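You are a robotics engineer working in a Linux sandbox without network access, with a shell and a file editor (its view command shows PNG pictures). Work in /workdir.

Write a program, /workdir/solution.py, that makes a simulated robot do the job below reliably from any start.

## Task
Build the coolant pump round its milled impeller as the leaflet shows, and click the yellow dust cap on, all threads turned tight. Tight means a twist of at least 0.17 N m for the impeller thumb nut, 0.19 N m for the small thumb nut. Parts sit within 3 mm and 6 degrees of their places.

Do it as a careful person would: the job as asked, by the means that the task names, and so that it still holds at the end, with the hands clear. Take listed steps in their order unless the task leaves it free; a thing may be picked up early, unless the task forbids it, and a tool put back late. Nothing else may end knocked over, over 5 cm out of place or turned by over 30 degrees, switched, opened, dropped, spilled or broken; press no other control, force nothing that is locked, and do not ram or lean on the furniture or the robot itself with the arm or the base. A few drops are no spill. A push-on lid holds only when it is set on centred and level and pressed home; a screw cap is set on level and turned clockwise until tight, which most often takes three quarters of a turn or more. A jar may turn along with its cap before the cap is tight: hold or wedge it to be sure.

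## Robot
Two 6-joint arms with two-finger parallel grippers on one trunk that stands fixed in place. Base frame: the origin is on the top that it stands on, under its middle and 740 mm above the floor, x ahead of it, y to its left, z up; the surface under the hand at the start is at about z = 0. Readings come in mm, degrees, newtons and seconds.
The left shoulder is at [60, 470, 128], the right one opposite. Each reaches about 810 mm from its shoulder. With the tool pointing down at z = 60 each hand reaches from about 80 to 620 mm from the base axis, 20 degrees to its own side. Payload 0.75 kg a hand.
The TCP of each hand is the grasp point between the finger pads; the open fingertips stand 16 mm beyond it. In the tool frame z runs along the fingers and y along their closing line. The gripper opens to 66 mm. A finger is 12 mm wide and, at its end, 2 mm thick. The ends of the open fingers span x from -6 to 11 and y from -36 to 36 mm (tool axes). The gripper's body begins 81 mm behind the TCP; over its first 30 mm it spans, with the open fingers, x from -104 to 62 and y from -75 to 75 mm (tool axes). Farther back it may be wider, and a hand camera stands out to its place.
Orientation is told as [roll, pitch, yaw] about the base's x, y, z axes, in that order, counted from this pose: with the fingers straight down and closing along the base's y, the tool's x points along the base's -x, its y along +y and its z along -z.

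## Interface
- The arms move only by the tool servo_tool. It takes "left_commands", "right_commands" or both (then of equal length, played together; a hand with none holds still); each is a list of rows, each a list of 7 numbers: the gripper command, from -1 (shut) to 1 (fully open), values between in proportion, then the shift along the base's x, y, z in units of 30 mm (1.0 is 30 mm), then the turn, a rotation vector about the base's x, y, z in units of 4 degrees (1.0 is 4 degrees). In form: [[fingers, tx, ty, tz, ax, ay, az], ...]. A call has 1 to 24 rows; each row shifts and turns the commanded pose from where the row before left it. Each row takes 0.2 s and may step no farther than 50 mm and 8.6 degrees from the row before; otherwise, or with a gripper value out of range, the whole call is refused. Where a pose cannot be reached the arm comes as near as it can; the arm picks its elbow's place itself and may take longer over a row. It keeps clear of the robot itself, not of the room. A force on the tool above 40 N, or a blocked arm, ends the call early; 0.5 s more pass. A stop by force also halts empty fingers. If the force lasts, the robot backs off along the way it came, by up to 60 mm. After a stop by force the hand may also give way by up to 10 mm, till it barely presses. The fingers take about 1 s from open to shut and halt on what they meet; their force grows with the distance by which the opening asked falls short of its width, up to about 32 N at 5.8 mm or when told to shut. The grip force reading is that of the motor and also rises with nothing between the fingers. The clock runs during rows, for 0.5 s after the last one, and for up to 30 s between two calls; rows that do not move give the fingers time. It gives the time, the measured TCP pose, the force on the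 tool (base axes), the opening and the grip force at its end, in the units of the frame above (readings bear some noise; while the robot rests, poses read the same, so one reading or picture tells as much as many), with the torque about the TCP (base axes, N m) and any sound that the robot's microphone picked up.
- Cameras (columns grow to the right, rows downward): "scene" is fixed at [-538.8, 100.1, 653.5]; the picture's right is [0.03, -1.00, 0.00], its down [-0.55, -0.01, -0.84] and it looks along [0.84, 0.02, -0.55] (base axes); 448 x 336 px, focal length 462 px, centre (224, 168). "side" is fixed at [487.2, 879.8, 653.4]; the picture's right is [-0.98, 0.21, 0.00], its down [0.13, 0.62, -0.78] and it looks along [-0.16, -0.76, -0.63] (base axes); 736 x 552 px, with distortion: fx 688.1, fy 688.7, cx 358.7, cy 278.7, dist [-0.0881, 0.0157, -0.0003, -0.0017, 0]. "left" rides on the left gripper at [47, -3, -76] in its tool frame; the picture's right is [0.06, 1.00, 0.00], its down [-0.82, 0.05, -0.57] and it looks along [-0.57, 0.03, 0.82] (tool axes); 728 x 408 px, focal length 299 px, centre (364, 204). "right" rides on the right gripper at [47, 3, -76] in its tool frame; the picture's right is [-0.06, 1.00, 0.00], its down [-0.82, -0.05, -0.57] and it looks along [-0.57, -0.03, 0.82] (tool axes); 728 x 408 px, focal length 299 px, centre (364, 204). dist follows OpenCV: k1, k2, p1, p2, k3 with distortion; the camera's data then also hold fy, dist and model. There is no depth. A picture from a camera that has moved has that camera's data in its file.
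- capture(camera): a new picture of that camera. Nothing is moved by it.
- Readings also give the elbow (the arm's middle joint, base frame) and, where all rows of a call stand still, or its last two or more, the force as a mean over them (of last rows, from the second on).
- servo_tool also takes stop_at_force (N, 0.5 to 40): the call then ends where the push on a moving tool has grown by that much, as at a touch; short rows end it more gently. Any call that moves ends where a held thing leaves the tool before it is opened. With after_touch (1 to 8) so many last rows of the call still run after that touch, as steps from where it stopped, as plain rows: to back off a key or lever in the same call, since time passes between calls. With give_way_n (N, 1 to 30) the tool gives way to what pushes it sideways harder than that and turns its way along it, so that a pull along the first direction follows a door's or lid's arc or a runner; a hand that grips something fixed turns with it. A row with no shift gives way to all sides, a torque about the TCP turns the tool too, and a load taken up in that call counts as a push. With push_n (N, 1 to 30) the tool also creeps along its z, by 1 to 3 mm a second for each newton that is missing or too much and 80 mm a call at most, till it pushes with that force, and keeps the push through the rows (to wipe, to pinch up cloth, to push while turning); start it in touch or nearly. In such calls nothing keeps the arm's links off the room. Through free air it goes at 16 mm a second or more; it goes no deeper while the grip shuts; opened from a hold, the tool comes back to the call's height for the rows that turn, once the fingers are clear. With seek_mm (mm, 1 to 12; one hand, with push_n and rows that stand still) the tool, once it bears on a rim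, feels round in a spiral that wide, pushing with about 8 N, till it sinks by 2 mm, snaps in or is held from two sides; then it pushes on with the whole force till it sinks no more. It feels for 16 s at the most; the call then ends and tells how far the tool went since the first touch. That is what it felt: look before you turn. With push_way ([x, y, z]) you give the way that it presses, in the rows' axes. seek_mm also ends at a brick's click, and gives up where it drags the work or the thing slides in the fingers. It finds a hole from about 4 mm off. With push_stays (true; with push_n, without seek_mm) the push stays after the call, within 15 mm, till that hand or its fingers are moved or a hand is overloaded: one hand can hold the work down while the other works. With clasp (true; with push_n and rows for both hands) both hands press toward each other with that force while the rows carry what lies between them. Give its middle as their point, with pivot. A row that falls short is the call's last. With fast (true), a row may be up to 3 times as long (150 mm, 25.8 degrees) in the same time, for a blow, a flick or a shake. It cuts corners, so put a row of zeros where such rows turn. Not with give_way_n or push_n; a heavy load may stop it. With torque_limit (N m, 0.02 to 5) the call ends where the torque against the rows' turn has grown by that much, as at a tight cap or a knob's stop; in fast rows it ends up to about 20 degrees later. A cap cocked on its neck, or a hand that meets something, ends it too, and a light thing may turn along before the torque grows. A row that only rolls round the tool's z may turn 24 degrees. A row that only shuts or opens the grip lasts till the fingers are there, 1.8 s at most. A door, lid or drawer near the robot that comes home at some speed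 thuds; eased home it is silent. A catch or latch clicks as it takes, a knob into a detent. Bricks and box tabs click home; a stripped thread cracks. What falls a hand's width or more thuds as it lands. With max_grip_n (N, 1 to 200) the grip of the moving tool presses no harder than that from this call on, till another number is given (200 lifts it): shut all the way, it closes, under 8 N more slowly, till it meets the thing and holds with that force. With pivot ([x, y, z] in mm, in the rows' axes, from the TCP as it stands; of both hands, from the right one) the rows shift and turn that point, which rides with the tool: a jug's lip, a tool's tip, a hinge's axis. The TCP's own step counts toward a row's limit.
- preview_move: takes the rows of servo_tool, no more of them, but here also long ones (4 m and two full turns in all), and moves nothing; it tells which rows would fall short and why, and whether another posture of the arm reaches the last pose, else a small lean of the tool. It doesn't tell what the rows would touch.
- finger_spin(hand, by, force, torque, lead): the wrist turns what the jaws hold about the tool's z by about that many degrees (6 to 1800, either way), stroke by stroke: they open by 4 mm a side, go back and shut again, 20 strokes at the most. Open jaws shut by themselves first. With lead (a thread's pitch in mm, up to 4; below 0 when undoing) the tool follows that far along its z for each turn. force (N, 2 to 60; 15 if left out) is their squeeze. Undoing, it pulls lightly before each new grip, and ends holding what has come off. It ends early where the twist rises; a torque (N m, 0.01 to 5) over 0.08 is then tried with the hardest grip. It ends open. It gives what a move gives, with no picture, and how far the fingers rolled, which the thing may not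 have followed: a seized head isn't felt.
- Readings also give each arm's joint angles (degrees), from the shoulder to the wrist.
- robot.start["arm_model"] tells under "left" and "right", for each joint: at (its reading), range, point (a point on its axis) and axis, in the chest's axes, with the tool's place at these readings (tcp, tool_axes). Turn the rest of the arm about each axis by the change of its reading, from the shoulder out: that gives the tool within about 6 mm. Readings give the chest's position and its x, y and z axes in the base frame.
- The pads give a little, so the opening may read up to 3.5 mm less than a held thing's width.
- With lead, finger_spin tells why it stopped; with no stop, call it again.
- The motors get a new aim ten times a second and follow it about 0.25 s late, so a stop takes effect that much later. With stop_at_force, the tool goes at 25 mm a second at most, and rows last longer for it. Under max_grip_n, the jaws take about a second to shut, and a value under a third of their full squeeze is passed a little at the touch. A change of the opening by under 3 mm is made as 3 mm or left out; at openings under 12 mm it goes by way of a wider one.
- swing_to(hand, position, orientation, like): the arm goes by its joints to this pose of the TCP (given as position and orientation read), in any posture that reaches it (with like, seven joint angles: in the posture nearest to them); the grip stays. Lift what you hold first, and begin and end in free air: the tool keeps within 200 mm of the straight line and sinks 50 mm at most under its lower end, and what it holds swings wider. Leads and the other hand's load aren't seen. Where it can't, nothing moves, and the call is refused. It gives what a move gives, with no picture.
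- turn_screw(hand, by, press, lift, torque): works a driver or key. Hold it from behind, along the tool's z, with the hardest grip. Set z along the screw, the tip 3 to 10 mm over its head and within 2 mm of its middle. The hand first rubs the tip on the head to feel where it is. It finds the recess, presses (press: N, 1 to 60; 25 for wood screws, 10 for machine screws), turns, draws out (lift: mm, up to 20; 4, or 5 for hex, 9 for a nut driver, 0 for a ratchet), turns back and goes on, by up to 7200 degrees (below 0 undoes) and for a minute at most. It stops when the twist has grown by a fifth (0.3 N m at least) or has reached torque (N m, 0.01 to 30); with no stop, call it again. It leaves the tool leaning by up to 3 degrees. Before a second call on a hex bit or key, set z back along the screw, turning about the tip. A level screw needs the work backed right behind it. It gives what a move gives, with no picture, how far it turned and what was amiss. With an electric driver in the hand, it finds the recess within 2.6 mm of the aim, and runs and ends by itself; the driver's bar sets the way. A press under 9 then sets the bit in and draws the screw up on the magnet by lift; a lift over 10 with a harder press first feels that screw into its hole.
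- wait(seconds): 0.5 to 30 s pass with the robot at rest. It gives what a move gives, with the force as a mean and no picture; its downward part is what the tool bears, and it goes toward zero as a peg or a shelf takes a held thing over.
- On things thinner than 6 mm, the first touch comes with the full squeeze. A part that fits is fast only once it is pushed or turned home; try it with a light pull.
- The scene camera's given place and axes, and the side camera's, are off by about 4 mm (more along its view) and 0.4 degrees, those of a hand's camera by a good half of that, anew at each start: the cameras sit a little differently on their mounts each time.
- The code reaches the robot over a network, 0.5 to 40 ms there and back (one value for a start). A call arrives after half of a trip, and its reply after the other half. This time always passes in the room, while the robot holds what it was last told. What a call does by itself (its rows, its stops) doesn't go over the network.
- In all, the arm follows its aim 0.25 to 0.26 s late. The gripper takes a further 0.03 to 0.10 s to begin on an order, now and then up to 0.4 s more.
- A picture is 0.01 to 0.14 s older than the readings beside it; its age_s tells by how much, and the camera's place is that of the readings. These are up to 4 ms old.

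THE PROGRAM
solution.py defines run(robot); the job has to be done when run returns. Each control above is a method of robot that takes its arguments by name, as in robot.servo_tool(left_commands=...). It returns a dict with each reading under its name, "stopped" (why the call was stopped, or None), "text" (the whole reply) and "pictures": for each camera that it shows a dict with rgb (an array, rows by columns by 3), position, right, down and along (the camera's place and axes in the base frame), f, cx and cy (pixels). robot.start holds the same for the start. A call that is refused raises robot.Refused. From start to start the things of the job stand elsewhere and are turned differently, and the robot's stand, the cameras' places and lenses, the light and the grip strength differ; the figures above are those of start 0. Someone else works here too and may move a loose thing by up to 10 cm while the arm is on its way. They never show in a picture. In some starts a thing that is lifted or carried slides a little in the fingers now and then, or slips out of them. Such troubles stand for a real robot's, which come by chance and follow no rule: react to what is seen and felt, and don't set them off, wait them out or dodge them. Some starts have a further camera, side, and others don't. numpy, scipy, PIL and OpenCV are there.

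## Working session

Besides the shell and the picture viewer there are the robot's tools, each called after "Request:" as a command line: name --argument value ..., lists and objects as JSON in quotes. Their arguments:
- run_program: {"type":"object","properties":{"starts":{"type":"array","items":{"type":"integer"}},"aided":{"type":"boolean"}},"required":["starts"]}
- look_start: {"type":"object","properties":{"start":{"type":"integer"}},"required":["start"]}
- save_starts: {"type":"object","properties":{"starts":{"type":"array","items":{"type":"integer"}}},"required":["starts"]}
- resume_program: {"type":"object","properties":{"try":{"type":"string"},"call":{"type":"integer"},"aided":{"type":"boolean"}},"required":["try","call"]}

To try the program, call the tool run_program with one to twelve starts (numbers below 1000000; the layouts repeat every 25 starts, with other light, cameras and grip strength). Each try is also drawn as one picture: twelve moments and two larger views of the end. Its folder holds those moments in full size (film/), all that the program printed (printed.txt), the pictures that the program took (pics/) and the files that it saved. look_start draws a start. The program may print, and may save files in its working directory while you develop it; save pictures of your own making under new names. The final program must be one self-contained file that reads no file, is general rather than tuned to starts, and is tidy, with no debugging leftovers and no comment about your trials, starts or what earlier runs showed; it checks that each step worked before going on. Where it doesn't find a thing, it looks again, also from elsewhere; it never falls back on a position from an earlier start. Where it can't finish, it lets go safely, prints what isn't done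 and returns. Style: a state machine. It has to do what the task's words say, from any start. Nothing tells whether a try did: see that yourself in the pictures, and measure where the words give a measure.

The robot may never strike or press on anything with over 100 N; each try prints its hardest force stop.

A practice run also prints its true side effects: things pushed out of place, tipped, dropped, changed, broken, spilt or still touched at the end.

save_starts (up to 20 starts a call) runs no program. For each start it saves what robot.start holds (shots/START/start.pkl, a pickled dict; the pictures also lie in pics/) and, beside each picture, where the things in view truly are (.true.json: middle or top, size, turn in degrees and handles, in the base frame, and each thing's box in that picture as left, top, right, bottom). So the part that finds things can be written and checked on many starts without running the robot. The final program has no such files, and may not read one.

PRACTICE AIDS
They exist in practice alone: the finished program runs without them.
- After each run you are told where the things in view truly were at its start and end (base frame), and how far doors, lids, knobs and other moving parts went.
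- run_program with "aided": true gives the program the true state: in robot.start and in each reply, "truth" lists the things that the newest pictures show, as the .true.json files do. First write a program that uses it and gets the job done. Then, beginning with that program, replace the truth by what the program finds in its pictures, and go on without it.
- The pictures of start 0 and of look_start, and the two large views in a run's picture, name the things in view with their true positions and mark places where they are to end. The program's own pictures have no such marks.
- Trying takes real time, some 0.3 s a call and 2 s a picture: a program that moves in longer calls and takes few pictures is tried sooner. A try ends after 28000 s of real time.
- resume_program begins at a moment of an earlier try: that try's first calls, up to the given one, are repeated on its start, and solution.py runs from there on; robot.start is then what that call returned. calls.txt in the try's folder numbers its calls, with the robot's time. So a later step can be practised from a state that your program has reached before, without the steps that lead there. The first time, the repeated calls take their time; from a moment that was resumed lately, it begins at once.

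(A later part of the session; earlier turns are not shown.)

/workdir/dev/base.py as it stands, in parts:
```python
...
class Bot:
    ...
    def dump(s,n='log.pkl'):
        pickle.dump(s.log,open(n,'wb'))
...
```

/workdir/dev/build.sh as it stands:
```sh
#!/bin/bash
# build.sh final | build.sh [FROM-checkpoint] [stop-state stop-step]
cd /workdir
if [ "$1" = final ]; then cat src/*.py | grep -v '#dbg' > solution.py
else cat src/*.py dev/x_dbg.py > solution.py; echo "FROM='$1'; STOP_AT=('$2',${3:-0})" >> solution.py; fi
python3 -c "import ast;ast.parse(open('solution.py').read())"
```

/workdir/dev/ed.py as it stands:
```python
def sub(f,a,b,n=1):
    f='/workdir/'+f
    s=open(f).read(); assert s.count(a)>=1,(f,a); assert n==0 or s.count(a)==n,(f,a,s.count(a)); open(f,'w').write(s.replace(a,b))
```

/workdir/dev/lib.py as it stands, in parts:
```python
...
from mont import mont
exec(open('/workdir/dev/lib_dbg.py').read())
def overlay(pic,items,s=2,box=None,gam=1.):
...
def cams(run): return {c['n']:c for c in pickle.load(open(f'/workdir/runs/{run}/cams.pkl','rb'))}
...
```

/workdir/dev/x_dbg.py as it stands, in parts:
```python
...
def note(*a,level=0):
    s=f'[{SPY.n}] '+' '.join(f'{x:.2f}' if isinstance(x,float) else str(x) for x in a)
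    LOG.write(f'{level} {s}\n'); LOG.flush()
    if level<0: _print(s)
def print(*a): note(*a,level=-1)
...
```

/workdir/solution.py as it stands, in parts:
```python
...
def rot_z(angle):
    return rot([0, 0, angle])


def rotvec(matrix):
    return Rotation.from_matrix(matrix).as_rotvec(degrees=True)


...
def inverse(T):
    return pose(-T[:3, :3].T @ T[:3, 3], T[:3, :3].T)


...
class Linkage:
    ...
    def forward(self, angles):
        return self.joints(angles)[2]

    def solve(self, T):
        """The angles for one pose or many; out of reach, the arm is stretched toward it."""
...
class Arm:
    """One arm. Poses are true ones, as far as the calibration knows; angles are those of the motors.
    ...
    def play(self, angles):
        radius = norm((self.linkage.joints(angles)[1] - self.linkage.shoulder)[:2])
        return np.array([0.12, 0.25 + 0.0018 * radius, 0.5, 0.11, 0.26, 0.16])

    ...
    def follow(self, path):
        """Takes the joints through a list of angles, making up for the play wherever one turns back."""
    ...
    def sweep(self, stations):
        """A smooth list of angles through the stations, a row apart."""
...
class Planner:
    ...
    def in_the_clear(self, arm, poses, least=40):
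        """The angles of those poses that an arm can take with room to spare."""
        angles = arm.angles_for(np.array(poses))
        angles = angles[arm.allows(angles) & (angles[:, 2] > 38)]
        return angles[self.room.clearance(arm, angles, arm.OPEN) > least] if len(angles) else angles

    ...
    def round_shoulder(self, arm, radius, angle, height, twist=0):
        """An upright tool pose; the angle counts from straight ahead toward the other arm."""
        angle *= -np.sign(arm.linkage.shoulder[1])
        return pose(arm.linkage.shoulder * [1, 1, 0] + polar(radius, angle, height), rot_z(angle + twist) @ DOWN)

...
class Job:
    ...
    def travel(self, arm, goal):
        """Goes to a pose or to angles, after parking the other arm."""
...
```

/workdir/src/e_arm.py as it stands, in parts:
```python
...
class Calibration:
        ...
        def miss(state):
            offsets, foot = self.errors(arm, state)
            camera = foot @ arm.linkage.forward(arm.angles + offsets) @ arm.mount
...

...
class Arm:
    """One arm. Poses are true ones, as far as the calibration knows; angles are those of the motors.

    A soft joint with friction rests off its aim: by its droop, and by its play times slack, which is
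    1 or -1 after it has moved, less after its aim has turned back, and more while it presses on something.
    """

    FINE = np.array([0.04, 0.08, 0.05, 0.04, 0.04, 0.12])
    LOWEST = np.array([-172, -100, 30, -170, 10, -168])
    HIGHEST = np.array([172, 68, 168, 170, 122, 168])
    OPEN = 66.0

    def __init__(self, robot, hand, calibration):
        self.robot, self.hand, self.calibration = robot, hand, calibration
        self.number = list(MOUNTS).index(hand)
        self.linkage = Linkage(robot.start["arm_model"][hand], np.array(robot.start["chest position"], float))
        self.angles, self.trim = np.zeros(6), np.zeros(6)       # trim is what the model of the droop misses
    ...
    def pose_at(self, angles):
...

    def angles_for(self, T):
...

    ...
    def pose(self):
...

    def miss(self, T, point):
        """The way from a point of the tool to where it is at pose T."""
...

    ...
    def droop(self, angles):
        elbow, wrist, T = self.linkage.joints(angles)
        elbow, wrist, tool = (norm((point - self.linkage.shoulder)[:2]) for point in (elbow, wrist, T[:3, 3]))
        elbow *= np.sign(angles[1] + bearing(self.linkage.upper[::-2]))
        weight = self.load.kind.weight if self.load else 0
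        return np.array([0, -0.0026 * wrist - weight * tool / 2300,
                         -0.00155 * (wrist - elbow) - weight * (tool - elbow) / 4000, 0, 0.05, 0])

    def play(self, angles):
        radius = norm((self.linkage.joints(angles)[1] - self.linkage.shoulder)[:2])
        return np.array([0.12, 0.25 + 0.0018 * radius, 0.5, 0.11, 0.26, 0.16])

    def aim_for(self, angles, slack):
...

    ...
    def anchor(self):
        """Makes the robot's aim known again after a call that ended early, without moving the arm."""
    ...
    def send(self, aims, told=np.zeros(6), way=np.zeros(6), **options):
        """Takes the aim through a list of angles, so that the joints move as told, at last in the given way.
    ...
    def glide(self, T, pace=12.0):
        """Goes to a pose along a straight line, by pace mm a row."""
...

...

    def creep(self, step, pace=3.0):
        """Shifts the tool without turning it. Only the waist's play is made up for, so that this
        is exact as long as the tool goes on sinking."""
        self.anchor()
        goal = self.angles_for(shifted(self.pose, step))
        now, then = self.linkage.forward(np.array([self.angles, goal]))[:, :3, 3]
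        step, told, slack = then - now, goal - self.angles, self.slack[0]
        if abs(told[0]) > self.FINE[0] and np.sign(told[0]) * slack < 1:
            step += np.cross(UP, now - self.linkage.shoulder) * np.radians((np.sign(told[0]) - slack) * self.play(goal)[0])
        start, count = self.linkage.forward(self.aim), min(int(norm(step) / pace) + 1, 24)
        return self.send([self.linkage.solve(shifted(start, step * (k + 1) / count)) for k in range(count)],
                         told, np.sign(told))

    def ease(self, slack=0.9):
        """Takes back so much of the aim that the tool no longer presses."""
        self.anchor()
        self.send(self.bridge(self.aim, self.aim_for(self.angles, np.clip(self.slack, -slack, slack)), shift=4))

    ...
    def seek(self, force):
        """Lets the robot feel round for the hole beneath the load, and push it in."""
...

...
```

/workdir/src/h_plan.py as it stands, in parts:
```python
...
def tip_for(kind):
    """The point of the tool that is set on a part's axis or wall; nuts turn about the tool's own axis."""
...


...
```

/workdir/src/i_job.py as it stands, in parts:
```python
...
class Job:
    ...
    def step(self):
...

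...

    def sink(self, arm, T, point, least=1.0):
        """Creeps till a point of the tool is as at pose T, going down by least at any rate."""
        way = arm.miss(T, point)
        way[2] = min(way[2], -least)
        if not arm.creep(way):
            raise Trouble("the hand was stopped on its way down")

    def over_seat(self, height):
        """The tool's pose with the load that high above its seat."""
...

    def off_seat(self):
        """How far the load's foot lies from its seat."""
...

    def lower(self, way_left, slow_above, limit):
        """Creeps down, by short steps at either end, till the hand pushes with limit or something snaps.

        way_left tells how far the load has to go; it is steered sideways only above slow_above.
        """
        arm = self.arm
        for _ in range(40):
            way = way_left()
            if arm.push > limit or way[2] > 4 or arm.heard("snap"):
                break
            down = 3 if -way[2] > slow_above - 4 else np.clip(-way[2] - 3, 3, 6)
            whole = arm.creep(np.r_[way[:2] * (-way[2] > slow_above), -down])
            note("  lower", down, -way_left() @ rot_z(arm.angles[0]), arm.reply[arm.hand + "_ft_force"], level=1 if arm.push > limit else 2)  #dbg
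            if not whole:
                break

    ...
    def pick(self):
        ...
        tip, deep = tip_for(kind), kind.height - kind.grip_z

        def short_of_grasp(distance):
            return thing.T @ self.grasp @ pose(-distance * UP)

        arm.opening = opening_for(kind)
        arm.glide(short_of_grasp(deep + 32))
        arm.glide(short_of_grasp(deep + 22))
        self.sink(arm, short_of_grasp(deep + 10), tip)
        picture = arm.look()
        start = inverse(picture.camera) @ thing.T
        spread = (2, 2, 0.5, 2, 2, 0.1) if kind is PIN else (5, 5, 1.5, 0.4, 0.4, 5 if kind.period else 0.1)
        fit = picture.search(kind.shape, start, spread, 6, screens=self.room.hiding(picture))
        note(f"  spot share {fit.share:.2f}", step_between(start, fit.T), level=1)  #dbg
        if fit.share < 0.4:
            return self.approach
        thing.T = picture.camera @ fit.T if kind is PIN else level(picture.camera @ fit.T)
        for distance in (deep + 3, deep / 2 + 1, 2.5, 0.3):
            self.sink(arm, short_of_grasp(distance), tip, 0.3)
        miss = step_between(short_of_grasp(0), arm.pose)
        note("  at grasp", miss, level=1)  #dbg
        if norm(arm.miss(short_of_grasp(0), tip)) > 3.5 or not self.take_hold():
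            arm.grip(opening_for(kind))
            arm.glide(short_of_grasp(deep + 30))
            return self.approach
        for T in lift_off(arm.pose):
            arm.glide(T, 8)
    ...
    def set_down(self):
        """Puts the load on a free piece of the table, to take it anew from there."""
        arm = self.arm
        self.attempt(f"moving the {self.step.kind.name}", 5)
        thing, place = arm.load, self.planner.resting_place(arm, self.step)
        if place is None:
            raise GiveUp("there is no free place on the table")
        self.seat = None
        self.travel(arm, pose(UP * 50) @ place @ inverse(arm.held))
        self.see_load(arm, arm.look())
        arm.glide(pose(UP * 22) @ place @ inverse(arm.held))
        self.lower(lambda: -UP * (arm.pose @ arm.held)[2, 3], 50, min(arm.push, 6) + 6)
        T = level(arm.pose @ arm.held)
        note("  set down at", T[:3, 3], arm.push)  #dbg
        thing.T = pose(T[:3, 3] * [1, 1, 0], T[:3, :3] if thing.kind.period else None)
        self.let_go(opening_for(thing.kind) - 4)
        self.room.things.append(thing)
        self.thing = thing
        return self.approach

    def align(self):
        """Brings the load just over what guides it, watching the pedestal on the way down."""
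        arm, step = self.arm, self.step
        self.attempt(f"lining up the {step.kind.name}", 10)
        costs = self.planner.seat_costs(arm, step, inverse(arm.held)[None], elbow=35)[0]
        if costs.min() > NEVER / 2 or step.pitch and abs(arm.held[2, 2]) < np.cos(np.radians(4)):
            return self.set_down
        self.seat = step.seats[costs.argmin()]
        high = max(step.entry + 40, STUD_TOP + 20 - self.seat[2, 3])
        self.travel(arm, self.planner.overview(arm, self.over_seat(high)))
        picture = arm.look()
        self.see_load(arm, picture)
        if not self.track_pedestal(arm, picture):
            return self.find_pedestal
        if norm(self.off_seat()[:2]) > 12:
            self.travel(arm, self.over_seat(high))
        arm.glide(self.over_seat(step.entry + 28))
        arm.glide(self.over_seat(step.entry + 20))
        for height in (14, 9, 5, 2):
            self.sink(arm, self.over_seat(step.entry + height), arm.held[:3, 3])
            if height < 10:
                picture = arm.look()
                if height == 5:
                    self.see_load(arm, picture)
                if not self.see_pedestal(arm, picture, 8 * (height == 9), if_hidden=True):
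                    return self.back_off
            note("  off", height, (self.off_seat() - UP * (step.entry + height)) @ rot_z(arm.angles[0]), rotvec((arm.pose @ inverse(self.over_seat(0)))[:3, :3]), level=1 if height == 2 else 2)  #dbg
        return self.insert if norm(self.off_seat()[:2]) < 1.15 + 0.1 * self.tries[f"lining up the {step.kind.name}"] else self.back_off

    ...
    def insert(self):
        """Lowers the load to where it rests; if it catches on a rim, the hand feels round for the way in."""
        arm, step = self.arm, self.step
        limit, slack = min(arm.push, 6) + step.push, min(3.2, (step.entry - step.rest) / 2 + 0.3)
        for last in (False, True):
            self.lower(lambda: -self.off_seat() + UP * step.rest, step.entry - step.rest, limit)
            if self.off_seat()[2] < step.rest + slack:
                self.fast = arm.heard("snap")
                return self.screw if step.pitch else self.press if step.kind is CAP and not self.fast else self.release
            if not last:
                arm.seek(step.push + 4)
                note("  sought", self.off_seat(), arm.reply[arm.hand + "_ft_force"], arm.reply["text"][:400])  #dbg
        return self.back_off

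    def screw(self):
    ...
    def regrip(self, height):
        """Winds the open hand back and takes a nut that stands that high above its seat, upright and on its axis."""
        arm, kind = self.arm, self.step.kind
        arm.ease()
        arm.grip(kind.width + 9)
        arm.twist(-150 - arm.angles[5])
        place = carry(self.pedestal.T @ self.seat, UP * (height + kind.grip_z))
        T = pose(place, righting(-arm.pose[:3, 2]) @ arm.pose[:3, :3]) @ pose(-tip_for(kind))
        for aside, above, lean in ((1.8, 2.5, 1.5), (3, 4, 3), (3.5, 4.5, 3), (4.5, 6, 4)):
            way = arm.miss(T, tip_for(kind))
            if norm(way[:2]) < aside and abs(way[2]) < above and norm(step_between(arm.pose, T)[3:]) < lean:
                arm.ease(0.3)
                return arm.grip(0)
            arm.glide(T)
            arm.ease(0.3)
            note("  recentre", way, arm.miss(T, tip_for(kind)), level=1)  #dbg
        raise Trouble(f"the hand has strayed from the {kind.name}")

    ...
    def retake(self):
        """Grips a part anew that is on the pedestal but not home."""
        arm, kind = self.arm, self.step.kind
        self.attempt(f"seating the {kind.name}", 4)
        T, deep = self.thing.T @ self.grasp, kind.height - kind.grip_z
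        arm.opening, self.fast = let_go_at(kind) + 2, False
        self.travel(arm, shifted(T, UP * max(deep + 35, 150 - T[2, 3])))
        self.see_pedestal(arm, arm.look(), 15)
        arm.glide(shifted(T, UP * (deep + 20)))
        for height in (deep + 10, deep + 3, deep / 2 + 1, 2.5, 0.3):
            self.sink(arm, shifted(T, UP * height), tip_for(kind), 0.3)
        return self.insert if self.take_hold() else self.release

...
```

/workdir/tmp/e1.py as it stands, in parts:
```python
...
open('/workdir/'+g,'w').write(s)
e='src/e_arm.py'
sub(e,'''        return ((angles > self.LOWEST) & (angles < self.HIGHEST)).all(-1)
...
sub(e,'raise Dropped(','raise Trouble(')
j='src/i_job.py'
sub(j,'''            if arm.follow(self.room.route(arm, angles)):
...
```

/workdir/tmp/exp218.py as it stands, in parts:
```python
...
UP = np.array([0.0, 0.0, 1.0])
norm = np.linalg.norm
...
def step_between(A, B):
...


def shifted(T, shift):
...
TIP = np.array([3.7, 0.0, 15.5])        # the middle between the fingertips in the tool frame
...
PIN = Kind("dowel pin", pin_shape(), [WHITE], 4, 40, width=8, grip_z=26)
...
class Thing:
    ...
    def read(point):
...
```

```bash
cd /workdir && cat > tmp/e2.py <<'EOF'
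import sys; sys.path.insert(0,'/workdir/dev')
from ed import sub
e='src/e_arm.py'; j='src/i_job.py'
s=open('/workdir/'+e).read()
i,k=s.index('    def creep('),s.index('    def ease(')
s=s[:i]+'''    def surest(self, goal):
        """The move of the joints that is likely to end nearest to the angles goal. A joint is least exact
        when it turns back, so some may be better left alone, at the cost of a slight lean."""
        tip, way, slack = self.pose_at(goal) @ pose(TIP), goal - self.angles, self.slack
        steps = np.array([step_between(tip, self.pose_at(goal + 0.1 * joint) @ pose(TIP)) for joint in np.eye(6)]) / 0.1
        J = np.vstack([tip[:3, :3] @ steps[:, :3].T, steps[:, 3:].T]) / np.array([0.4, 0.4, 1.2, 0.5, 0.5, 0.5])[:, None]
        choices = []
        for moving in map(np.array, itertools.product((False, True), repeat=6)):
            told = way * moving
            told[moving] += np.linalg.lstsq(J[:, moving], J @ (way - told), rcond=None)[0]
            scatter = self.SCATTER[(np.sign(told) * slack < 0.5).astype(int), range(6)] * moving
            choices.append((norm(J @ (way - told)) ** 2 + norm(J * scatter) ** 2, told))
        return min(choices, key=lambda choice: choice[0])[1]

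    def creep(self, T, guided=False, pace=3.0):
        """Makes a small move to a pose. In free air the play is made up for; with a guided load the aim just moves on."""
        self.anchor()
        goal, start = self.angles_for(T), self.aim
        told = goal - self.angles if guided else self.surest(goal)
        if not guided:
            start = np.where((told != 0) & (np.sign(told) * self.slack < 0.5), self.aim_for(self.angles, np.sign(told)), start)
        count = min(int(norm(self.miss(T, TIP)) / pace) + 1, 24)
        return self.send([start + told * (k + 1) / count for k in range(count)], told, np.sign(told))

'''+s[k:]
open('/workdir/'+e,'w').write(s)
sub(e,'''    LOWEST =''','''    SCATTER = np.array([[0.06, 0.08, 0.1, 0.08, 0.09, 0.1],        # of a small move that goes on the same way,
                        [0.07, 0.3, 0.28, 0.11, 0.24, 0.15]])      # and of one that turns back
    LOWEST =''')
sub(e,'''        return np.array([0, -0.0026 * wrist - weight * tool / 2300,
                         -0.00155 * (wrist - elbow) - weight * (tool - elbow) / 4000, 0, 0.05, 0])''',
'''        return np.array([0, -0.0028 * wrist - weight * tool / 2300,
                         -0.00115 * (wrist - elbow) - weight * (tool - elbow) / 4000, 0, -0.06, 0])''')
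sub(e,'[0.12, 0.25 + 0.0018 * radius, 0.5, 0.11, 0.26, 0.16]','[0.12, 0.27 + 0.0019 * radius, 0.46, 0.1, 0.24, 0.16]')
sub(j,'''        way = arm.miss(T, point)
        way[2] = min(way[2], -least)
        if not arm.creep(way):
''','''        if not arm.creep(shifted(T, UP * min(-least - arm.miss(T, point)[2], 0))):
''')
sub(j,'''            whole = arm.creep(np.r_[way[:2] * (-way[2] > slow_above), -down])
''','''            free = -way[2] > slow_above
            whole = arm.creep(shifted(arm.pose, np.r_[way[:2] * free, -down]), guided=not free)
''')
sub(j,'''    def lower(self, way_left, slow_above, limit):
        """Creeps down, by short steps at either end, till the hand pushes with limit or something snaps.

        way_left tells how far the load has to go; it is steered sideways only above slow_above.
        """
        arm = self.arm
''','''    def lower(self, way_left, slow_above, push):
        """Creeps down, by short steps at either end, till the hand pushes that hard or something snaps.

        way_left tells how far the load has to go; it is steered sideways only above slow_above.
        """
        arm, limit = self.arm, np.clip(self.arm.push, 2, 6) + push      # the joints' friction reads as a push
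''')
sub(j,'50, min(arm.push, 6) + 6)','50, 6)')
sub(j,'''        limit, slack = min(arm.push, 6) + step.push, min(3.2, (step.entry - step.rest) / 2 + 0.3)
        for last in (False, True):
            self.lower(lambda: -self.off_seat() + UP * step.rest, step.entry - step.rest, limit)
            if self.off_seat()[2] < step.rest + slack:
''','''        slack = min(3.2, (step.entry - step.rest) / 2 + 0.3)
        for last in (False, True):
            self.lower(lambda: -self.off_seat() + UP * step.rest, step.entry - step.rest, step.push)
            aside = norm(self.off_seat()[:2])
            if self.off_seat()[2] < step.rest + slack and aside < 5:
''')
sub(j,'''            if not last:
                arm.seek(step.push + 4)
                note("  sought", self.off_seat(), arm.reply[arm.hand + "_ft_force"], arm.reply["text"][:400])  #dbg
        return self.back_off
''','''            if last or step.kind is PIN and aside > 1.8:
                return self.back_off
            arm.seek(step.push + 4)
            note("  sought", self.off_seat(), arm.reply[arm.hand + "_ft_force"], [l[:300] for l in arm.reply["text"].splitlines() if not l.startswith(("left_", "right_", "time", "chest"))])  #dbg
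''')
sub(j,'6, 32)','6, 29)')
sub(j,'''            arm.glide(T)
            arm.ease(0.3)
''','''            arm.creep(T)
''')
EOF
python3 tmp/e2.py && dev/build.sh; grep -n "lower(" src/i_job.py; grep -E "truth|SOUND" runs/026_start320/log.txt | tail -5; python3 - <<'EOF'
import sys; sys.path.insert(0,'/workdir/dev')
from lib import *
C=cams('026_start320'); n=[k for k in C if k>730][:3]
for k in n: print(k,[t for t in C[k]['truth'] if 'small' in t['name']])
EOF
```

```text
146:    def lower(self, way_left, slow_above, push):
350:        self.lower(lambda: -UP * (arm.pose @ arm.held)[2, 3], 50, 6)
397:            self.lower(lambda: -self.off_seat() + UP * step.rest, step.entry - step.rest, step.push)
467:        self.lower(lambda: top - carry(arm.pose, TIP), 6, 29)
0 [383]    truth impeller thumb nut [ 0.  0. 99.] [89.0, 110.0] tilt 0 ped [276.0, 120.0] -135.00
0 [444]    truth pump casing [ 2.8  0.  60. ] [40.0, 80.0] tilt 0 ped [276.0, 120.0] -135.00
0 [486]    truth inlet cover [-10.6  -6.4  99. ] [80.0, 118.0] tilt 0 ped [276.0, 120.0] -135.00
0 [576]    truth small thumb nut [ 0.  52.3 96. ] [88.0, 104.0] tilt 0 ped [276.0, 120.0] -135.00
0 [714]    truth small thumb nut [-45.3 -26.9  96. ] [88.0, 104.0] tilt 0 ped [276.0, 120.0] -135.00
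741 [{'name': 'small thumb nut', 'centre': [281.0, 272.0, 11.0], 'size': [25.0, 25.0, 16.0], 'yaw': -21.0, 'tilt': 46, 'foot_top_z': [-6.0, 29.0]}, {'name': 'small thumb nut', 'centre': [313.0, 83.0, 96.0], 'size': [25.0, 25.0, 16.0], 'yaw': -100.0, 'tilt': 0, 'foot_top_z': [88.0, 104.0]}, {'name': 'small thumb nut', 'centre': [289.0, 171.0, 96.0], 'size': [25.0, 25.0, 16.0], 'yaw': 107.0, 'tilt': 0, 'foot_top_z': [88.0, 104.0]}]
749 [{'name': 'small thumb nut', 'centre': [281.0, 272.0, 11.0], 'size': [25.0, 25.0, 16.0], 'yaw': -21.0, 'tilt': 46, 'foot_top_z': [-6.0, 29.0]}, {'name': 'small thumb nut', 'centre': [313.0, 83.0, 96.0], 'size': [25.0, 25.0, 16.0], 'yaw': -100.0, 'tilt': 0, 'foot_top_z': [88.0, 104.0]}, {'name': 'small thumb nut', 'centre': [289.0, 171.0, 96.0], 'size': [25.0, 25.0, 16.0], 'yaw': 107.0, 'tilt': 0, 'foot_top_z': [88.0, 104.0]}]
752 [{'name': 'small thumb nut', 'centre': [281.0, 272.0, 11.0], 'size': [25.0, 25.0, 16.0], 'yaw': -21.0, 'tilt': 46, 'foot_top_z': [-6.0, 29.0]}, {'name': 'small thumb nut', 'centre': [313.0, 83.0, 96.0], 'size': [25.0, 25.0, 16.0], 'yaw': -100.0, 'tilt': 0, 'foot_top_z': [88.0, 104.0]}, {'name': 'small thumb nut', 'centre': [289.0, 171.0, 96.0], 'size': [25.0, 25.0, 16.0], 'yaw': 107.0, 'tilt': 0, 'foot_top_z': [88.0, 104.0]}]
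```

```bash
cd /workdir && cat > tmp/e3.py <<'EOF'
import sys; sys.path.insert(0,'/workdir/dev')
from ed import sub
e='src/e_arm.py'; j='src/i_job.py'
sub(e,'np.array([0.4, 0.4, 1.2, 0.5, 0.5, 0.5])[:, None]','np.array([0.4, 0.4, 0.7, 0.5, 0.5, 0.5])[:, None]')
sub(e,'norm(J * scatter) ** 2','norm(J[[0, 1, 3, 4, 5]] * scatter) ** 2 + norm(J[2] * scatter / 2) ** 2')
sub(j,'''    def sink(self, arm, T, point, least=1.0):
        """Creeps till a point of the tool is as at pose T, going down by least at any rate."""
        if not arm.creep(shifted(T, UP * min(-least - arm.miss(T, point)[2], 0))):
''','''    def sink(self, arm, T):
        """Creeps to a pose, but never back up to it."""
        if not arm.creep(shifted(T, UP * min(-arm.miss(T, TIP)[2] - 0.3, 0))):
''')
sub(j,'self.sink(arm, short_of_grasp(deep + 10), tip)','self.sink(arm, short_of_grasp(deep + 10))')
sub(j,'self.sink(arm, short_of_grasp(distance), tip, 0.3)','self.sink(arm, short_of_grasp(distance))')
sub(j,'self.sink(arm, self.over_seat(step.entry + height), arm.held[:3, 3])','self.sink(arm, self.over_seat(step.entry + height))')
sub(j,'self.sink(arm, shifted(T, UP * height), tip_for(kind), 0.3)','self.sink(arm, shifted(T, UP * height))')
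EOF
python3 tmp/e3.py && dev/build.sh /workdir/runs/026_start319/ck_200.pkl next_step 6; ls runs/026_start319/ck_2*
```

```text
runs/026_start319/ck_200.pkl
runs/026_start319/ck_212.pkl
runs/026_start319/ck_220.pkl
runs/026_start319/ck_232.pkl
runs/026_start319/ck_239.pkl
runs/026_start319/ck_263.pkl
runs/026_start319/ck_287.pkl
```

Request:
resume_program --try "026_start319" --call 200 --aided true

```text
start 319: the program ran to its end; ended at 445 s after 189 calls; force stops 0; side effects: none; picture: runs/027_start319/film.png
truly, at the start (base frame, mm): shaft seal middle [301.0, -84.0, 5.0], turned 119.0 degrees; bronze spacer middle [113.0, 102.0, 5.0], turned 10.0 degrees; milled impeller middle [382.0, 285.0, 16.0], turned -46.0 degrees; dowel pin middle [23.0, -163.0, 24.0], turned -114.0 degrees; dowel pin middle [2.0, -208.0, 24.0], turned -114.0 degrees; pump casing middle [459.0, 153.0, 20.0], turned -157.0 degrees; inlet cover middle [154.0, -79.0, 19.0], turned 137.0 degrees; impeller thumb nut middle [590.0, 217.0, 11.0], turned 62.0 degrees; dust cap middle [241.0, -196.0, 7.0], turned -142.0 degrees; small thumb nut middle [141.0, 239.0, 8.0], turned -159.0 degrees; small thumb nut middle [278.0, 197.0, 8.0], turned -112.0 degrees; small thumb nut middle [59.0, -101.0, 8.0], turned -129.0 degrees; pump pedestal middle [276.0, 49.0, 51.0], turned -135.0 degrees; leaflet middle [570.0, -103.0, 133.0], turned -138.0 degrees; dowel holder middle [13.0, -186.0, 10.0], turned -114.0 degrees
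truly, at the end (base frame, mm): shaft seal middle [276.0, 49.0, 45.0], turned 104.0 degrees; milled impeller middle [276.0, 49.0, 73.0], turned -77.0 degrees; dowel pin middle [326.0, 63.0, 46.0], turned -149.0 degrees; dowel pin middle [239.0, 86.0, 46.0], turned -163.0 degrees; pump casing middle [459.0, 153.0, 20.0], turned -157.0 degrees; inlet cover middle [154.0, -79.0, 19.0], turned 137.0 degrees; impeller thumb nut middle [276.0, 49.0, 99.0], turned 81.0 degrees; dust cap middle [241.0, -196.0, 7.0], turned -142.0 degrees; small thumb nut middle [141.0, 239.0, 8.0], turned -159.0 degrees; small thumb nut middle [278.0, 197.0, 8.0], turned -112.0 degrees; small thumb nut middle [59.0, -101.0, 8.0], turned -129.0 degrees; pump pedestal middle [276.0, 49.0, 51.0], turned -135.0 degrees; leaflet middle [570.0, -103.0, 133.0], turned -138.0 degrees; dowel holder middle [12.0, -184.0, 10.0], turned -114.0 degrees
calls 389 cpu 38
```

```bash
cd /workdir && W=200 dev/lg 027_start319 2 | grep -vE "sees|overview|pedestal True|load share" | head -150
```

```text
[200] == align dowel pin t=201
[206]   off 14 [0.7 0.8 3. ] [ 0.   0.1 -0.2]
[208]   off 9 [0.2 0.7 1.1] [0.3 0.  0.1]
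[210]   off 5 [-1.  -0.2 -3.2] [ 0.3 -0.2 -0.1]
[212]   off 2 [ 0.2 -0.1  1.5] [ 0.6 -0.5  0.3]
[212] == insert dowel pin t=0
[213]   lower 3 [ 1.2  0.3 13.4] [0.2, 3.3, 5.2]
[214]   lower 3 [ 1.5 -0.2 11.2] [1.8, 2.7, 7.9]
[215]   lower 3 [ 1.2 -0.2  7.5] [0.8, 2.3, 6.0]
[216]   lower 4.51 [ 0.8 -0.2  2.3] [1.6, 2.1, 5.3]
[217]   lower 3.00 [ 1.   0.2 -1. ] [1.0, 2.3, 4.1]
[218]   lower 3.00 [ 1.2  0.1 -1.1] [-0.3, -4.1, 8.3]
[219]   lower 3.00 [ 2.  -0.4 -1.3] [1.5, 3.6, 15.4]
[219] == release dowel pin t=219
[222] == check dowel pin t=224
[223]  CHECK dowel pin share 0.83 n 24 [-0.3  0.1 -0.3  0.3  0.2 -0. ] seat 0.83 others 0.78
[223]    truth dowel pin [  0.  -52.3  46. ] [26.0, 66.0] tilt 0 ped [276.0, 49.0] -135.00
[223] == next_step impeller t=0
[223] == find impeller t=0
[223] == approach impeller t=0
[223]  plan left lean 0 direct True cost 2 [-29.7  13.2 111.1   1.4  56.7  -1. ] [382.9 291.9  -1.7]
[229]  plan left lean 0 direct True cost -0 [-30.2  13.8 109.9   1.4  57.2  -8.6] [385.2 286.6  -0.8]
[230] == pick impeller t=0
[234]   spot share 0.76 [ 0.   0.2  0.2 -0.   0.2  0.8]
[238]   at grasp [ 0.1  0.1  0.7 -0.1  0.   0.2]
[243] == align impeller t=0
[249]   off 14 [-1.1  0.1 -2.1] [ 0.8  0.3 -0.1]
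[251]   off 9 [-0.1 -0.1  0.5] [ 0.8  0.3 -0.2]
[253]   off 5 [2.2 0.3 1.4] [0.6 0.1 0.4]
[255]   off 2 [-0.3 -0.1  0.3] [-0.1 -0.3  0.1]
[255] == insert impeller t=0
[256]   lower 3 [-0.2 -0.3 42.4] [7.2, -15.1, 1.9]
[257]   lower 3 [-0.1 -0.4 40.8] [6.0, -14.0, 2.6]
[258]   lower 3 [ 0.4 -1.1 34.7] [7.5, -15.5, 1.0]
[259]   lower 6.00 [ 1.  -1.  30.6] [7.0, -14.8, 1.4]
[260]   lower 6.00 [ 1.1 -0.9 27. ] [6.0, -12.0, 1.8]
[261]   lower 6.00 [ 1.3 -0.7 23.2] [5.2, -10.6, 2.1]
[262]   lower 6.00 [ 0.1 -0.1 19.2] [2.9, -6.6, 3.2]
[263]   lower 6.00 [ 0.1 -0.  14.9] [-0.8, 1.3, 0.6]
[264]   lower 6.00 [ 0.1 -0.1 11.9] [0.4, -1.4, 4.7]
[265]   lower 6.00 [ 0. -0.  7.] [3.4, -3.2, 2.8]
[266]   lower 4.02 [0.2 0.2 6. ] [0.5, 0.4, 5.5]
[267]   lower 3.02 [0.2 0.2 3.3] [1.1, 0.5, 6.3]
[268]   lower 3.00 [0.2 0.2 1.9] [-0.2, 1.5, 7.3]
[269]   lower 3.00 [0.5 0.2 0.1] [0.2, 1.0, 9.7]
[269] == release impeller t=273
[272] == check impeller t=276
[273]  CHECK impeller share 0.53 n 65 [ 0.  -0.1 -0.1 -0.1 -0.1 -0.4] seat 0.53 others 0.36
[273]    truth milled impeller [ 0.  0. 73.] [58.0, 89.0] tilt 0 ped [276.0, 49.0] -135.00
[273] == next_step impeller thumb nut t=0
[273] == find impeller thumb nut t=0
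[273] == approach impeller thumb nut t=0
[273]  plan left lean -16 direct False cost 34 [-25.4  43.4  64.9  -0.3  56.8  10.5] [596.  218.2  -1.7]
[276]  plan left lean -16 direct False cost 30 [-25.4  43.   65.6  -0.3  56.5  10.5] [594.4 218.9  -1.6]
[277] == pick impeller thumb nut t=0
[281]   spot share 0.68 [-0.  -0.   0.1 -0.  -0.1 -0. ]
[285]   at grasp [ 0.9  0.2  1.2  0.1  0.7 -0. ]
[290] == set_down impeller thumb nut t=0
[295]   lower 6.00 [ 0.   0.  14.6] [1.2, -1.5, 5.3]
[296]   lower 6.00 [0.  0.  9.2] [1.8, -1.6, 4.6]
[297]   lower 6.00 [0.  0.  2.4] [1.7, -1.8, 6.0]
[298]   lower 3.00 [ 0.   0.  -0.4] [-0.2, -1.2, 6.2]
[299]   lower 3.00 [ 0.   0.  -0.4] [2.3, 1.6, 18.5]
[299]   set down at [163.3 136.3  -0.4] 18.50
[302] == approach impeller thumb nut t=316
[302]  plan left lean 0 direct True cost 3 [-73.6  12.  117.5   1.5  51.7   6.4] [163.3 136.3  -0. ]
[305]  plan left lean 0 direct True cost -1 [-73.6  12.2 117.6   1.5  51.5   6.4] [163.3 136.2  -1.6]
[306] == pick impeller thumb nut t=0
[310]   spot share 0.64 [-0.   0.   0.5 -0.1 -0.1  0. ]
[314]   at grasp [ 0.1  0.  -0.  -0.   0.4 -0.1]
[319] == align impeller thumb nut t=0
[325]   off 14 [0.5 0.2 2.5] [ 0.3 -0.2  0.1]
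[327]   off 9 [0.5 0.  0.2] [ 0.2 -0.2 -0. ]
[329]   off 5 [-0.6  0.  -0.7] [ 0.7  0.  -0.3]
[331]   off 2 [-0.9 -0.1  0.4] [0.9 0.2 0. ]
[331] == insert impeller thumb nut t=0
[332]   lower 3 [-0.2  0.1  0.2] [-1.0, 3.9, 3.8]
[333]   lower 3 [-0.3  0.1  0.1] [2.3, -3.5, 11.8]
[333] == screw impeller thumb nut t=353
[335]   stroke 207 tip [ 0.2 -0.2  9.3] j6 149 w 20.8 Tq 0.02 [3.2, -6.5, 5.0] [-0.3  0.6  0.  -1.5  0.8  3.6]
[339]   recentre [ 0.4 -0.3  1.2] [-0.  -1.1 -0.5]
[342]   stroke 506 tip [ 0.5  0.7 10.2] j6 149 w 20.6 Tq 0.09 [1.6, -3.3, 0.8] [ 0.3 -0.2 -0.9  0.2  1.9  3.8]
[346]   recentre [-0.  -0.8 -3.3] [-0.9 -0.3  0.1]
[349]   stroke 806 tip [ 0.  -1.1  6.8] j6 149 w 20.3 Tq 0.02 [-0.3, -0.2, -0.2] [ 0.5  0.2 -0.7 -2.1  1.7  3.1]
[355]   stroke 1104 tip [-0.3 -1.7  6.4] j6 149 w 20.3 Tq 0.03 [-0.5, 2.0, 0.3] [ 0.4  0.2 -0.2 -0.8  0.5  6.1]
[361]   stroke 1403 tip [-0.1 -1.3  5.5] j6 150 w 20.3 Tq 0.02 [1.8, -6.8, 3.4] [-0.1  0.2 -0.5  1.1  0.2  2.6]
[365]   recentre [-2.1 -0.  -0.2] [-2.1  0.1 -0.3]
[368]   stroke 1702 tip [ 0.  -1.2  4.8] j6 149 w 20.3 Tq 0.03 [-0.5, -0.5, -0.4] [ 0.4  0.2 -0.7  0.2  0.9  2.9]
[374]   stroke 1955 tip [ 0.4 -0.4  3.6] j6 103 w 20.3 Tq 0.02 [-1.4, 2.6, -0.3] [ 1.   0.2 -0.7 -0.6  1.1  3.8]
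[375]   stroke 2002 tip [ 0.2 -0.2  3.5] j6 151 w 20.3 Tq 0.05 [-2.5, 0.1, 0.0] [ 0.6  0.2 -0.9  1.1  1.6  1. ]
[381]   stroke 2102 tip [0.1 0.6 3. ] j6 -50 w 20.3 Tq 0.05 [-1.4, 1.0, 0.7] [ 1.2  0.1 -0.6  1.3  0.2  1.2]
[382]   stopped: stopped in row 17 (left hand): the torque grew by the amount asked; the commanded pose is now the measured one
[382]   stroke 2176 tip [0.6 0.3 2.9] j6 24 w 20.3 Tq -0.16 [3.8, -7.3, 5.2] [-0.5  1.1  0.4 -0.3  0.5 -1. ]
[384]   tighten j6 25.3 Tq 0.277
[385]   tighten j6 27.8 Tq 0.297
[385] == release impeller thumb nut t=442
[388] == check impeller thumb nut t=445
[389]  CHECK impeller thumb nut share 0.63 n 39 [-0.5 -0.2 -0.8  0.1  0.3 -0. ] seat 0.63 others 0.41
[389]    truth impeller thumb nut [ 0.  0. 99.] [89.0, 110.0] tilt 0 ped [276.0, 49.0] -135.00
[389] == next_step casing t=0
```

```bash
cd /workdir && ls runs/026_start300/ck_7* && dev/build.sh /workdir/runs/026_start300/ck_792.pkl; tail -3 runs/026_start300/log.txt; cat > tmp/x_creep.py <<'EOF'

def old_creep(self, step, pace=3.0):
    self.anchor()
    goal = self.angles_for(shifted(self.pose, step))
    now, then = self.linkage.forward(np.array([self.angles, goal]))[:, :3, 3]
    step, told, slack = then - now, goal - self.angles, self.slack[0]
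    if abs(told[0]) > self.FINE[0] and np.sign(told[0]) * slack < 1:
        step += np.cross(UP, now - self.linkage.shoulder) * np.radians((np.sign(told[0]) - slack) * self.play(goal)[0])
    start, count = self.linkage.forward(self.aim), min(int(norm(step) / pace) + 1, 24)
    return self.send([self.linkage.solve(shifted(start, step * (k + 1) / count)) for k in range(count)], told, np.sign(told))
def mk(tilt,sc,vs=2.,vw=.7):
    def surest(self, goal):
        tip, way, slack = self.pose_at(goal) @ pose(TIP), goal - self.angles, self.slack
        steps = np.array([step_between(tip, self.pose_at(goal + 0.1 * joint) @ pose(TIP)) for joint in np.eye(6)]) / 0.1
        J = np.vstack([tip[:3, :3] @ steps[:, :3].T, steps[:, 3:].T]) / np.array([0.4, 0.4, vw, tilt,tilt,tilt])[:, None]
        choices = []
        for moving in map(np.array, itertools.product((False, True), repeat=6)):
            told = way * moving
            told[moving] += np.linalg.lstsq(J[:, moving], J @ (way - told), rcond=None)[0]
            scatter = sc*self.SCATTER[(np.sign(told) * slack < 0.5).astype(int), range(6)] * moving
            choices.append((norm(J @ (way - told)) ** 2 + norm(J[[0, 1, 3, 4, 5]] * scatter) ** 2 + norm(J[2] * scatter / vs) ** 2, told))
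        return min(choices, key=lambda choice: choice[0])[1]
    return surest
def mk2(tilt,vw):
    def surest(self, goal):
        tip, way, slack = self.pose_at(goal) @ pose(TIP), goal - self.angles, self.slack
        steps = np.array([step_between(tip, self.pose_at(goal + 0.1 * joint) @ pose(TIP)) for joint in np.eye(6)]) / 0.1
        J = np.vstack([tip[:3, :3] @ steps[:, :3].T, steps[:, 3:].T]) / np.array([0.4, 0.4, vw, tilt,tilt,tilt])[:, None]
        choices = []
        for moving in map(np.array, itertools.product((False, True), repeat=6)):
            told = way * moving
            told[moving] += np.linalg.lstsq(J[:, moving], J @ (way - told), rcond=None)[0]
            scatter = np.array([.03,.25,.25,.06,.2,.1]) * (np.sign(told) * slack < 0.5) * moving
            choices.append((norm(J @ (way - told)) ** 2 + norm(J * scatter) ** 2, told))
        return min(choices, key=lambda choice: choice[0])[1]
    return surest
VAR={'old':None,'new':mk(.5,1),'tight':mk(.25,.7),'revonly':mk2(.4,1.2)}
def experiment(job):
    rng=np.random.default_rng(1); arm=job.arms[0]; out=[]
    for rep in range(N_REP):
        r=rng.choice([330,400,470,520,550,570]); ang=rng.uniform(-5,25); z=rng.uniform(60,125)
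        T0=job.planner.round_shoulder(arm,r,ang,z,rng.uniform(-60,60))
        A=arm.angles_for(shifted(T0,UP*30))
        if A[2]<40 or not len(job.planner.in_the_clear(arm,[T0],25)): continue
        for name,f in VAR.items():
            T1=shifted(T0,[*rng.normal(size=2)*2,0])
            if rep==0: job.travel(arm,shifted(T1,UP*50))
            arm.follow(arm.sweep([arm.angles_for(shifted(T1,[*rng.normal(size=2)*20,45]))]))
            arm.glide(shifted(T1,UP*28)); arm.glide(shifted(T1,UP*20)); L=[]
            if f: Arm.surest=f
            for h in (14,9,5,2):
                if h in (5,2): T1=shifted(T1,[*rng.normal(size=2)*(.5 if h==5 else .25),0])
                T=shifted(T1,UP*h)
                if f: job.sink(arm,T)
                else:
                    way=arm.miss(T,TIP); way[2]=min(way[2],-1); old_creep(arm,way)
                L.append(np.r_[-arm.miss(T1,TIP)@rot_z(arm.angles[0]),rotvec((arm.pose@inverse(T1))[:3,:3])])
            for k in range(4):
                way=arm.miss(T1,TIP)
                if way[2]>0: break
                st=np.r_[way[:2],-3]
                arm.creep(shifted(arm.pose,st)) if f else old_creep(arm,st)
                L.append(np.r_[-arm.miss(T1,TIP)@rot_z(arm.angles[0]),rotvec((arm.pose@inverse(T1))[:3,:3])])
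            out.append((name,arm.angles.copy(),np.array(L)))
    pickle.dump(out,open('creep.pkl','wb'))
N_REP=60
EOF
cat tmp/x_creep.py >> solution.py
```

```text
runs/026_start300/ck_739.pkl
runs/026_start300/ck_740.pkl
runs/026_start300/ck_744.pkl
runs/026_start300/ck_758.pkl
runs/026_start300/ck_771.pkl
runs/026_start300/ck_783.pkl
runs/026_start300/ck_791.pkl
runs/026_start300/ck_792.pkl
0 [792] == finish  t=0
3 [792]   route gap 36 ends [ 28.1 100. ]
-1 [794] The pump is built.
```

```bash
cd /workdir && sed -i "s/if rep==0: job.travel/if name=='old': job.travel/" tmp/x_creep.py && dev/build.sh /workdir/runs/026_start300/ck_792.pkl && cat tmp/x_creep.py >> solution.py
```

```text
(no output)
```

Request:
resume_program --try "026_start300" --call 792

```text
start 300: the program ran to its end; ended at 2384 s after 1526 calls; force stops 0; side effects: none; picture: runs/028_start300/film.png
truly, at the start (base frame, mm): shaft seal middle [609.0, 191.0, 5.0], turned 0.0 degrees; bronze spacer middle [145.0, 35.0, 5.0], turned -26.0 degrees; milled impeller middle [306.0, 442.0, 16.0], turned -29.0 degrees; dowel pin middle [172.0, -135.0, 24.0], turned -101.0 degrees; dowel pin middle [162.0, -184.0, 24.0], turned -101.0 degrees; pump casing middle [511.0, 108.0, 20.0], turned -141.0 degrees; inlet cover middle [289.0, -71.0, 19.0], turned -121.0 degrees; impeller thumb nut middle [406.0, 254.0, 11.0], turned -30.0 degrees; dust cap middle [64.0, -91.0, 7.0], turned 64.0 degrees; small thumb nut middle [72.0, 71.0, 8.0], turned 156.0 degrees; small thumb nut middle [149.0, 179.0, 8.0], turned -86.0 degrees; small thumb nut middle [51.0, 225.0, 8.0], turned 68.0 degrees; pump pedestal middle [276.0, 120.0, 51.0], turned -135.0 degrees; leaflet middle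 [548.0, -121.0, 133.0], turned -135.0 degrees; dowel holder middle [167.0, -160.0, 10.0], turned -101.0 degrees
truly, at the end (base frame, mm): shaft seal middle [276.0, 120.0, 44.0], turned -45.0 degrees; bronze spacer middle [276.0, 120.0, 53.0], turned -13.0 degrees; milled impeller middle [276.0, 120.0, 73.0], turned -76.0 degrees; dowel pin middle [326.0, 134.0, 46.0], turned -76.0 degrees; dowel pin middle [239.0, 157.0, 46.0], turned -75.0 degrees; pump casing middle [275.0, 118.0, 60.0], turned -134.0 degrees; inlet cover middle [285.0, 111.0, 99.0], turned -135.0 degrees; impeller thumb nut middle [276.0, 120.0, 99.0], turned -13.0 degrees; dust cap middle [276.0, 120.0, 115.0], turned 94.0 degrees; small thumb nut middle [289.0, 172.0, 96.0], turned -56.0 degrees; small thumb nut middle [313.0, 83.0, 96.0], turned -70.0 degrees; small thumb nut middle [225.0, 107.0, 96.0], turned 144.0 degrees; dowel holder middle [167.0, -158.0, 10.0], turned -102.0 degrees; pump pedestal middle [276.0, 120.0, 51.0], turned -135.0 degrees; leaflet middle [548.0, -121.0, 133.0], turned -135.0 degrees
calls 2318 cpu 19
```

```bash
cd /workdir && cat > tmp/s4.py <<'EOF'
import pickle,numpy as np,sys
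np.set_printoptions(suppress=True,precision=2,linewidth=200)
out=pickle.load(open(f'/workdir/runs/{sys.argv[1]}/creep.pkl','rb'))
for lo,hi in ((0,68),(68,180)):
  print('elbow',lo,hi)
  for name in dict.fromkeys(o[0] for o in out):
    S=[L for n,a,L in out if n==name and lo<=a[2]<hi]
    at2=np.array([L[3]-[0,0,2,0,0,0] for L in S])
    def cross(L):
        k=np.argmax(L[:,2]<0) if (L[:,2]<0).any() else len(L)-1
        if k==0: return L[0]
        f=np.clip(L[k-1,2]/(L[k-1,2]-L[k,2]),0,1); return L[k-1]+f*(L[k]-L[k-1])
    C=np.array([cross(L) for L in S]); lat=np.hypot(C[:,0],C[:,1])
    print(f'  {name:8s}',len(S),'at2',np.sqrt((at2**2).mean(0)),'cross',np.sqrt((C**2).mean(0)),'lat rms %.2f p90 %.2f max %.2f'%(np.sqrt((lat**2).mean()),np.percentile(lat,90),lat.max()),'steps %.1f'%np.mean([len(L) for L in S]))
EOF
python3 tmp/s4.py 028_start300
```

```text
elbow 0 68
  old      10 at2 [0.96 0.42 1.6  0.21 0.5  0.22] cross [0.6  0.23 0.   0.23 0.58 0.21] lat rms 0.64 p90 0.89 max 1.05 steps 5.5
  new      10 at2 [0.96 0.55 1.93 0.24 0.89 0.15] cross [0.36 0.48 0.   0.4  1.16 0.16] lat rms 0.60 p90 0.75 max 1.12 steps 4.9
  tight    10 at2 [0.53 0.42 1.19 0.17 0.47 0.15] cross [0.96 0.39 0.   0.17 0.39 0.16] lat rms 1.04 p90 1.72 max 2.43 steps 5.5
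  revonly  10 at2 [0.59 0.77 1.11 0.19 0.81 0.2 ] cross [0.61 0.47 0.   0.24 0.84 0.2 ] lat rms 0.77 p90 1.01 max 1.45 steps 5.2
elbow 68 180
  old      34 at2 [0.47 0.36 0.85 0.18 0.42 0.29] cross [0.36 0.31 0.   0.19 0.47 0.3 ] lat rms 0.48 p90 0.58 max 1.59 steps 5.1
  new      34 at2 [0.84 0.51 0.96 0.37 1.04 0.17] cross [0.71 0.35 0.   0.45 1.3  0.2 ] lat rms 0.79 p90 1.20 max 1.91 steps 5.3
  tight    34 at2 [0.76 0.54 1.26 0.15 0.24 0.14] cross [0.56 0.4  0.   0.15 0.26 0.15] lat rms 0.69 p90 1.00 max 1.73 steps 5.0
  revonly  34 at2 [0.8  0.45 1.17 0.22 0.58 0.19] cross [0.55 0.39 0.   0.27 0.66 0.21] lat rms 0.68 p90 1.10 max 1.41 steps 5.1
```

```bash
cd /workdir && ls && ls src dev bak runs | head -120 && wc -l src/*.py
```

```text
bak
dev
pics
runs
shots
solution.py
src
start0
tmp
bak:
v1.tgz
v2.tgz
v3.tgz
v4.tgz

dev:
base.py
build.sh
ck.py
ed.py
h_exp.py
jl.py
lg
lib.py
lib_dbg.py
plot.py
shapes.py
x_cfg.py
x_dbg.py
x_fric.py
x_fric2.py
x_id.py
x_lab.py
x_one.py
x_spin.py
x_two.py

runs:
003_start0
004_start0
005_start0
006_start0
006_start14
006_start4
007_start0
007_start14
007_start4
008_start14
009_start14
010_start14
011_start14
012_start14
013_start14
014_start14
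014_start4
015_start6
016_start6
017_start6
018_start0
018_start16
018_start2
018_start23
019_start103
019_start104
019_start109
019_start110
019_start116
019_start123
020_start201
020_start202
020_start205
020_start207
020_start208
020_start211
020_start212
020_start213
020_start214
020_start215
020_start217
020_start218
021_start218
022_start205
023_start218
024_start205
025_start217
026_start300
026_start303
026_start305
026_start308
026_start314
026_start315
026_start318
026_start319
026_start320
026_start321
026_start322
026_start324
027_start319
028_start300

src:
a_geom.py
b_shape.py
c_parts.py
d_vision.py
e_arm.py
f_sight.py
g_room.py
h_plan.py
i_job.py
    90 src/a_geom.py
   110 src/b_shape.py
   201 src/c_parts.py
   183 src/d_vision.py
   382 src/e_arm.py
   165 src/f_sight.py
   129 src/g_room.py
   202 src/h_plan.py
   540 src/i_job.py
  2002 total
```

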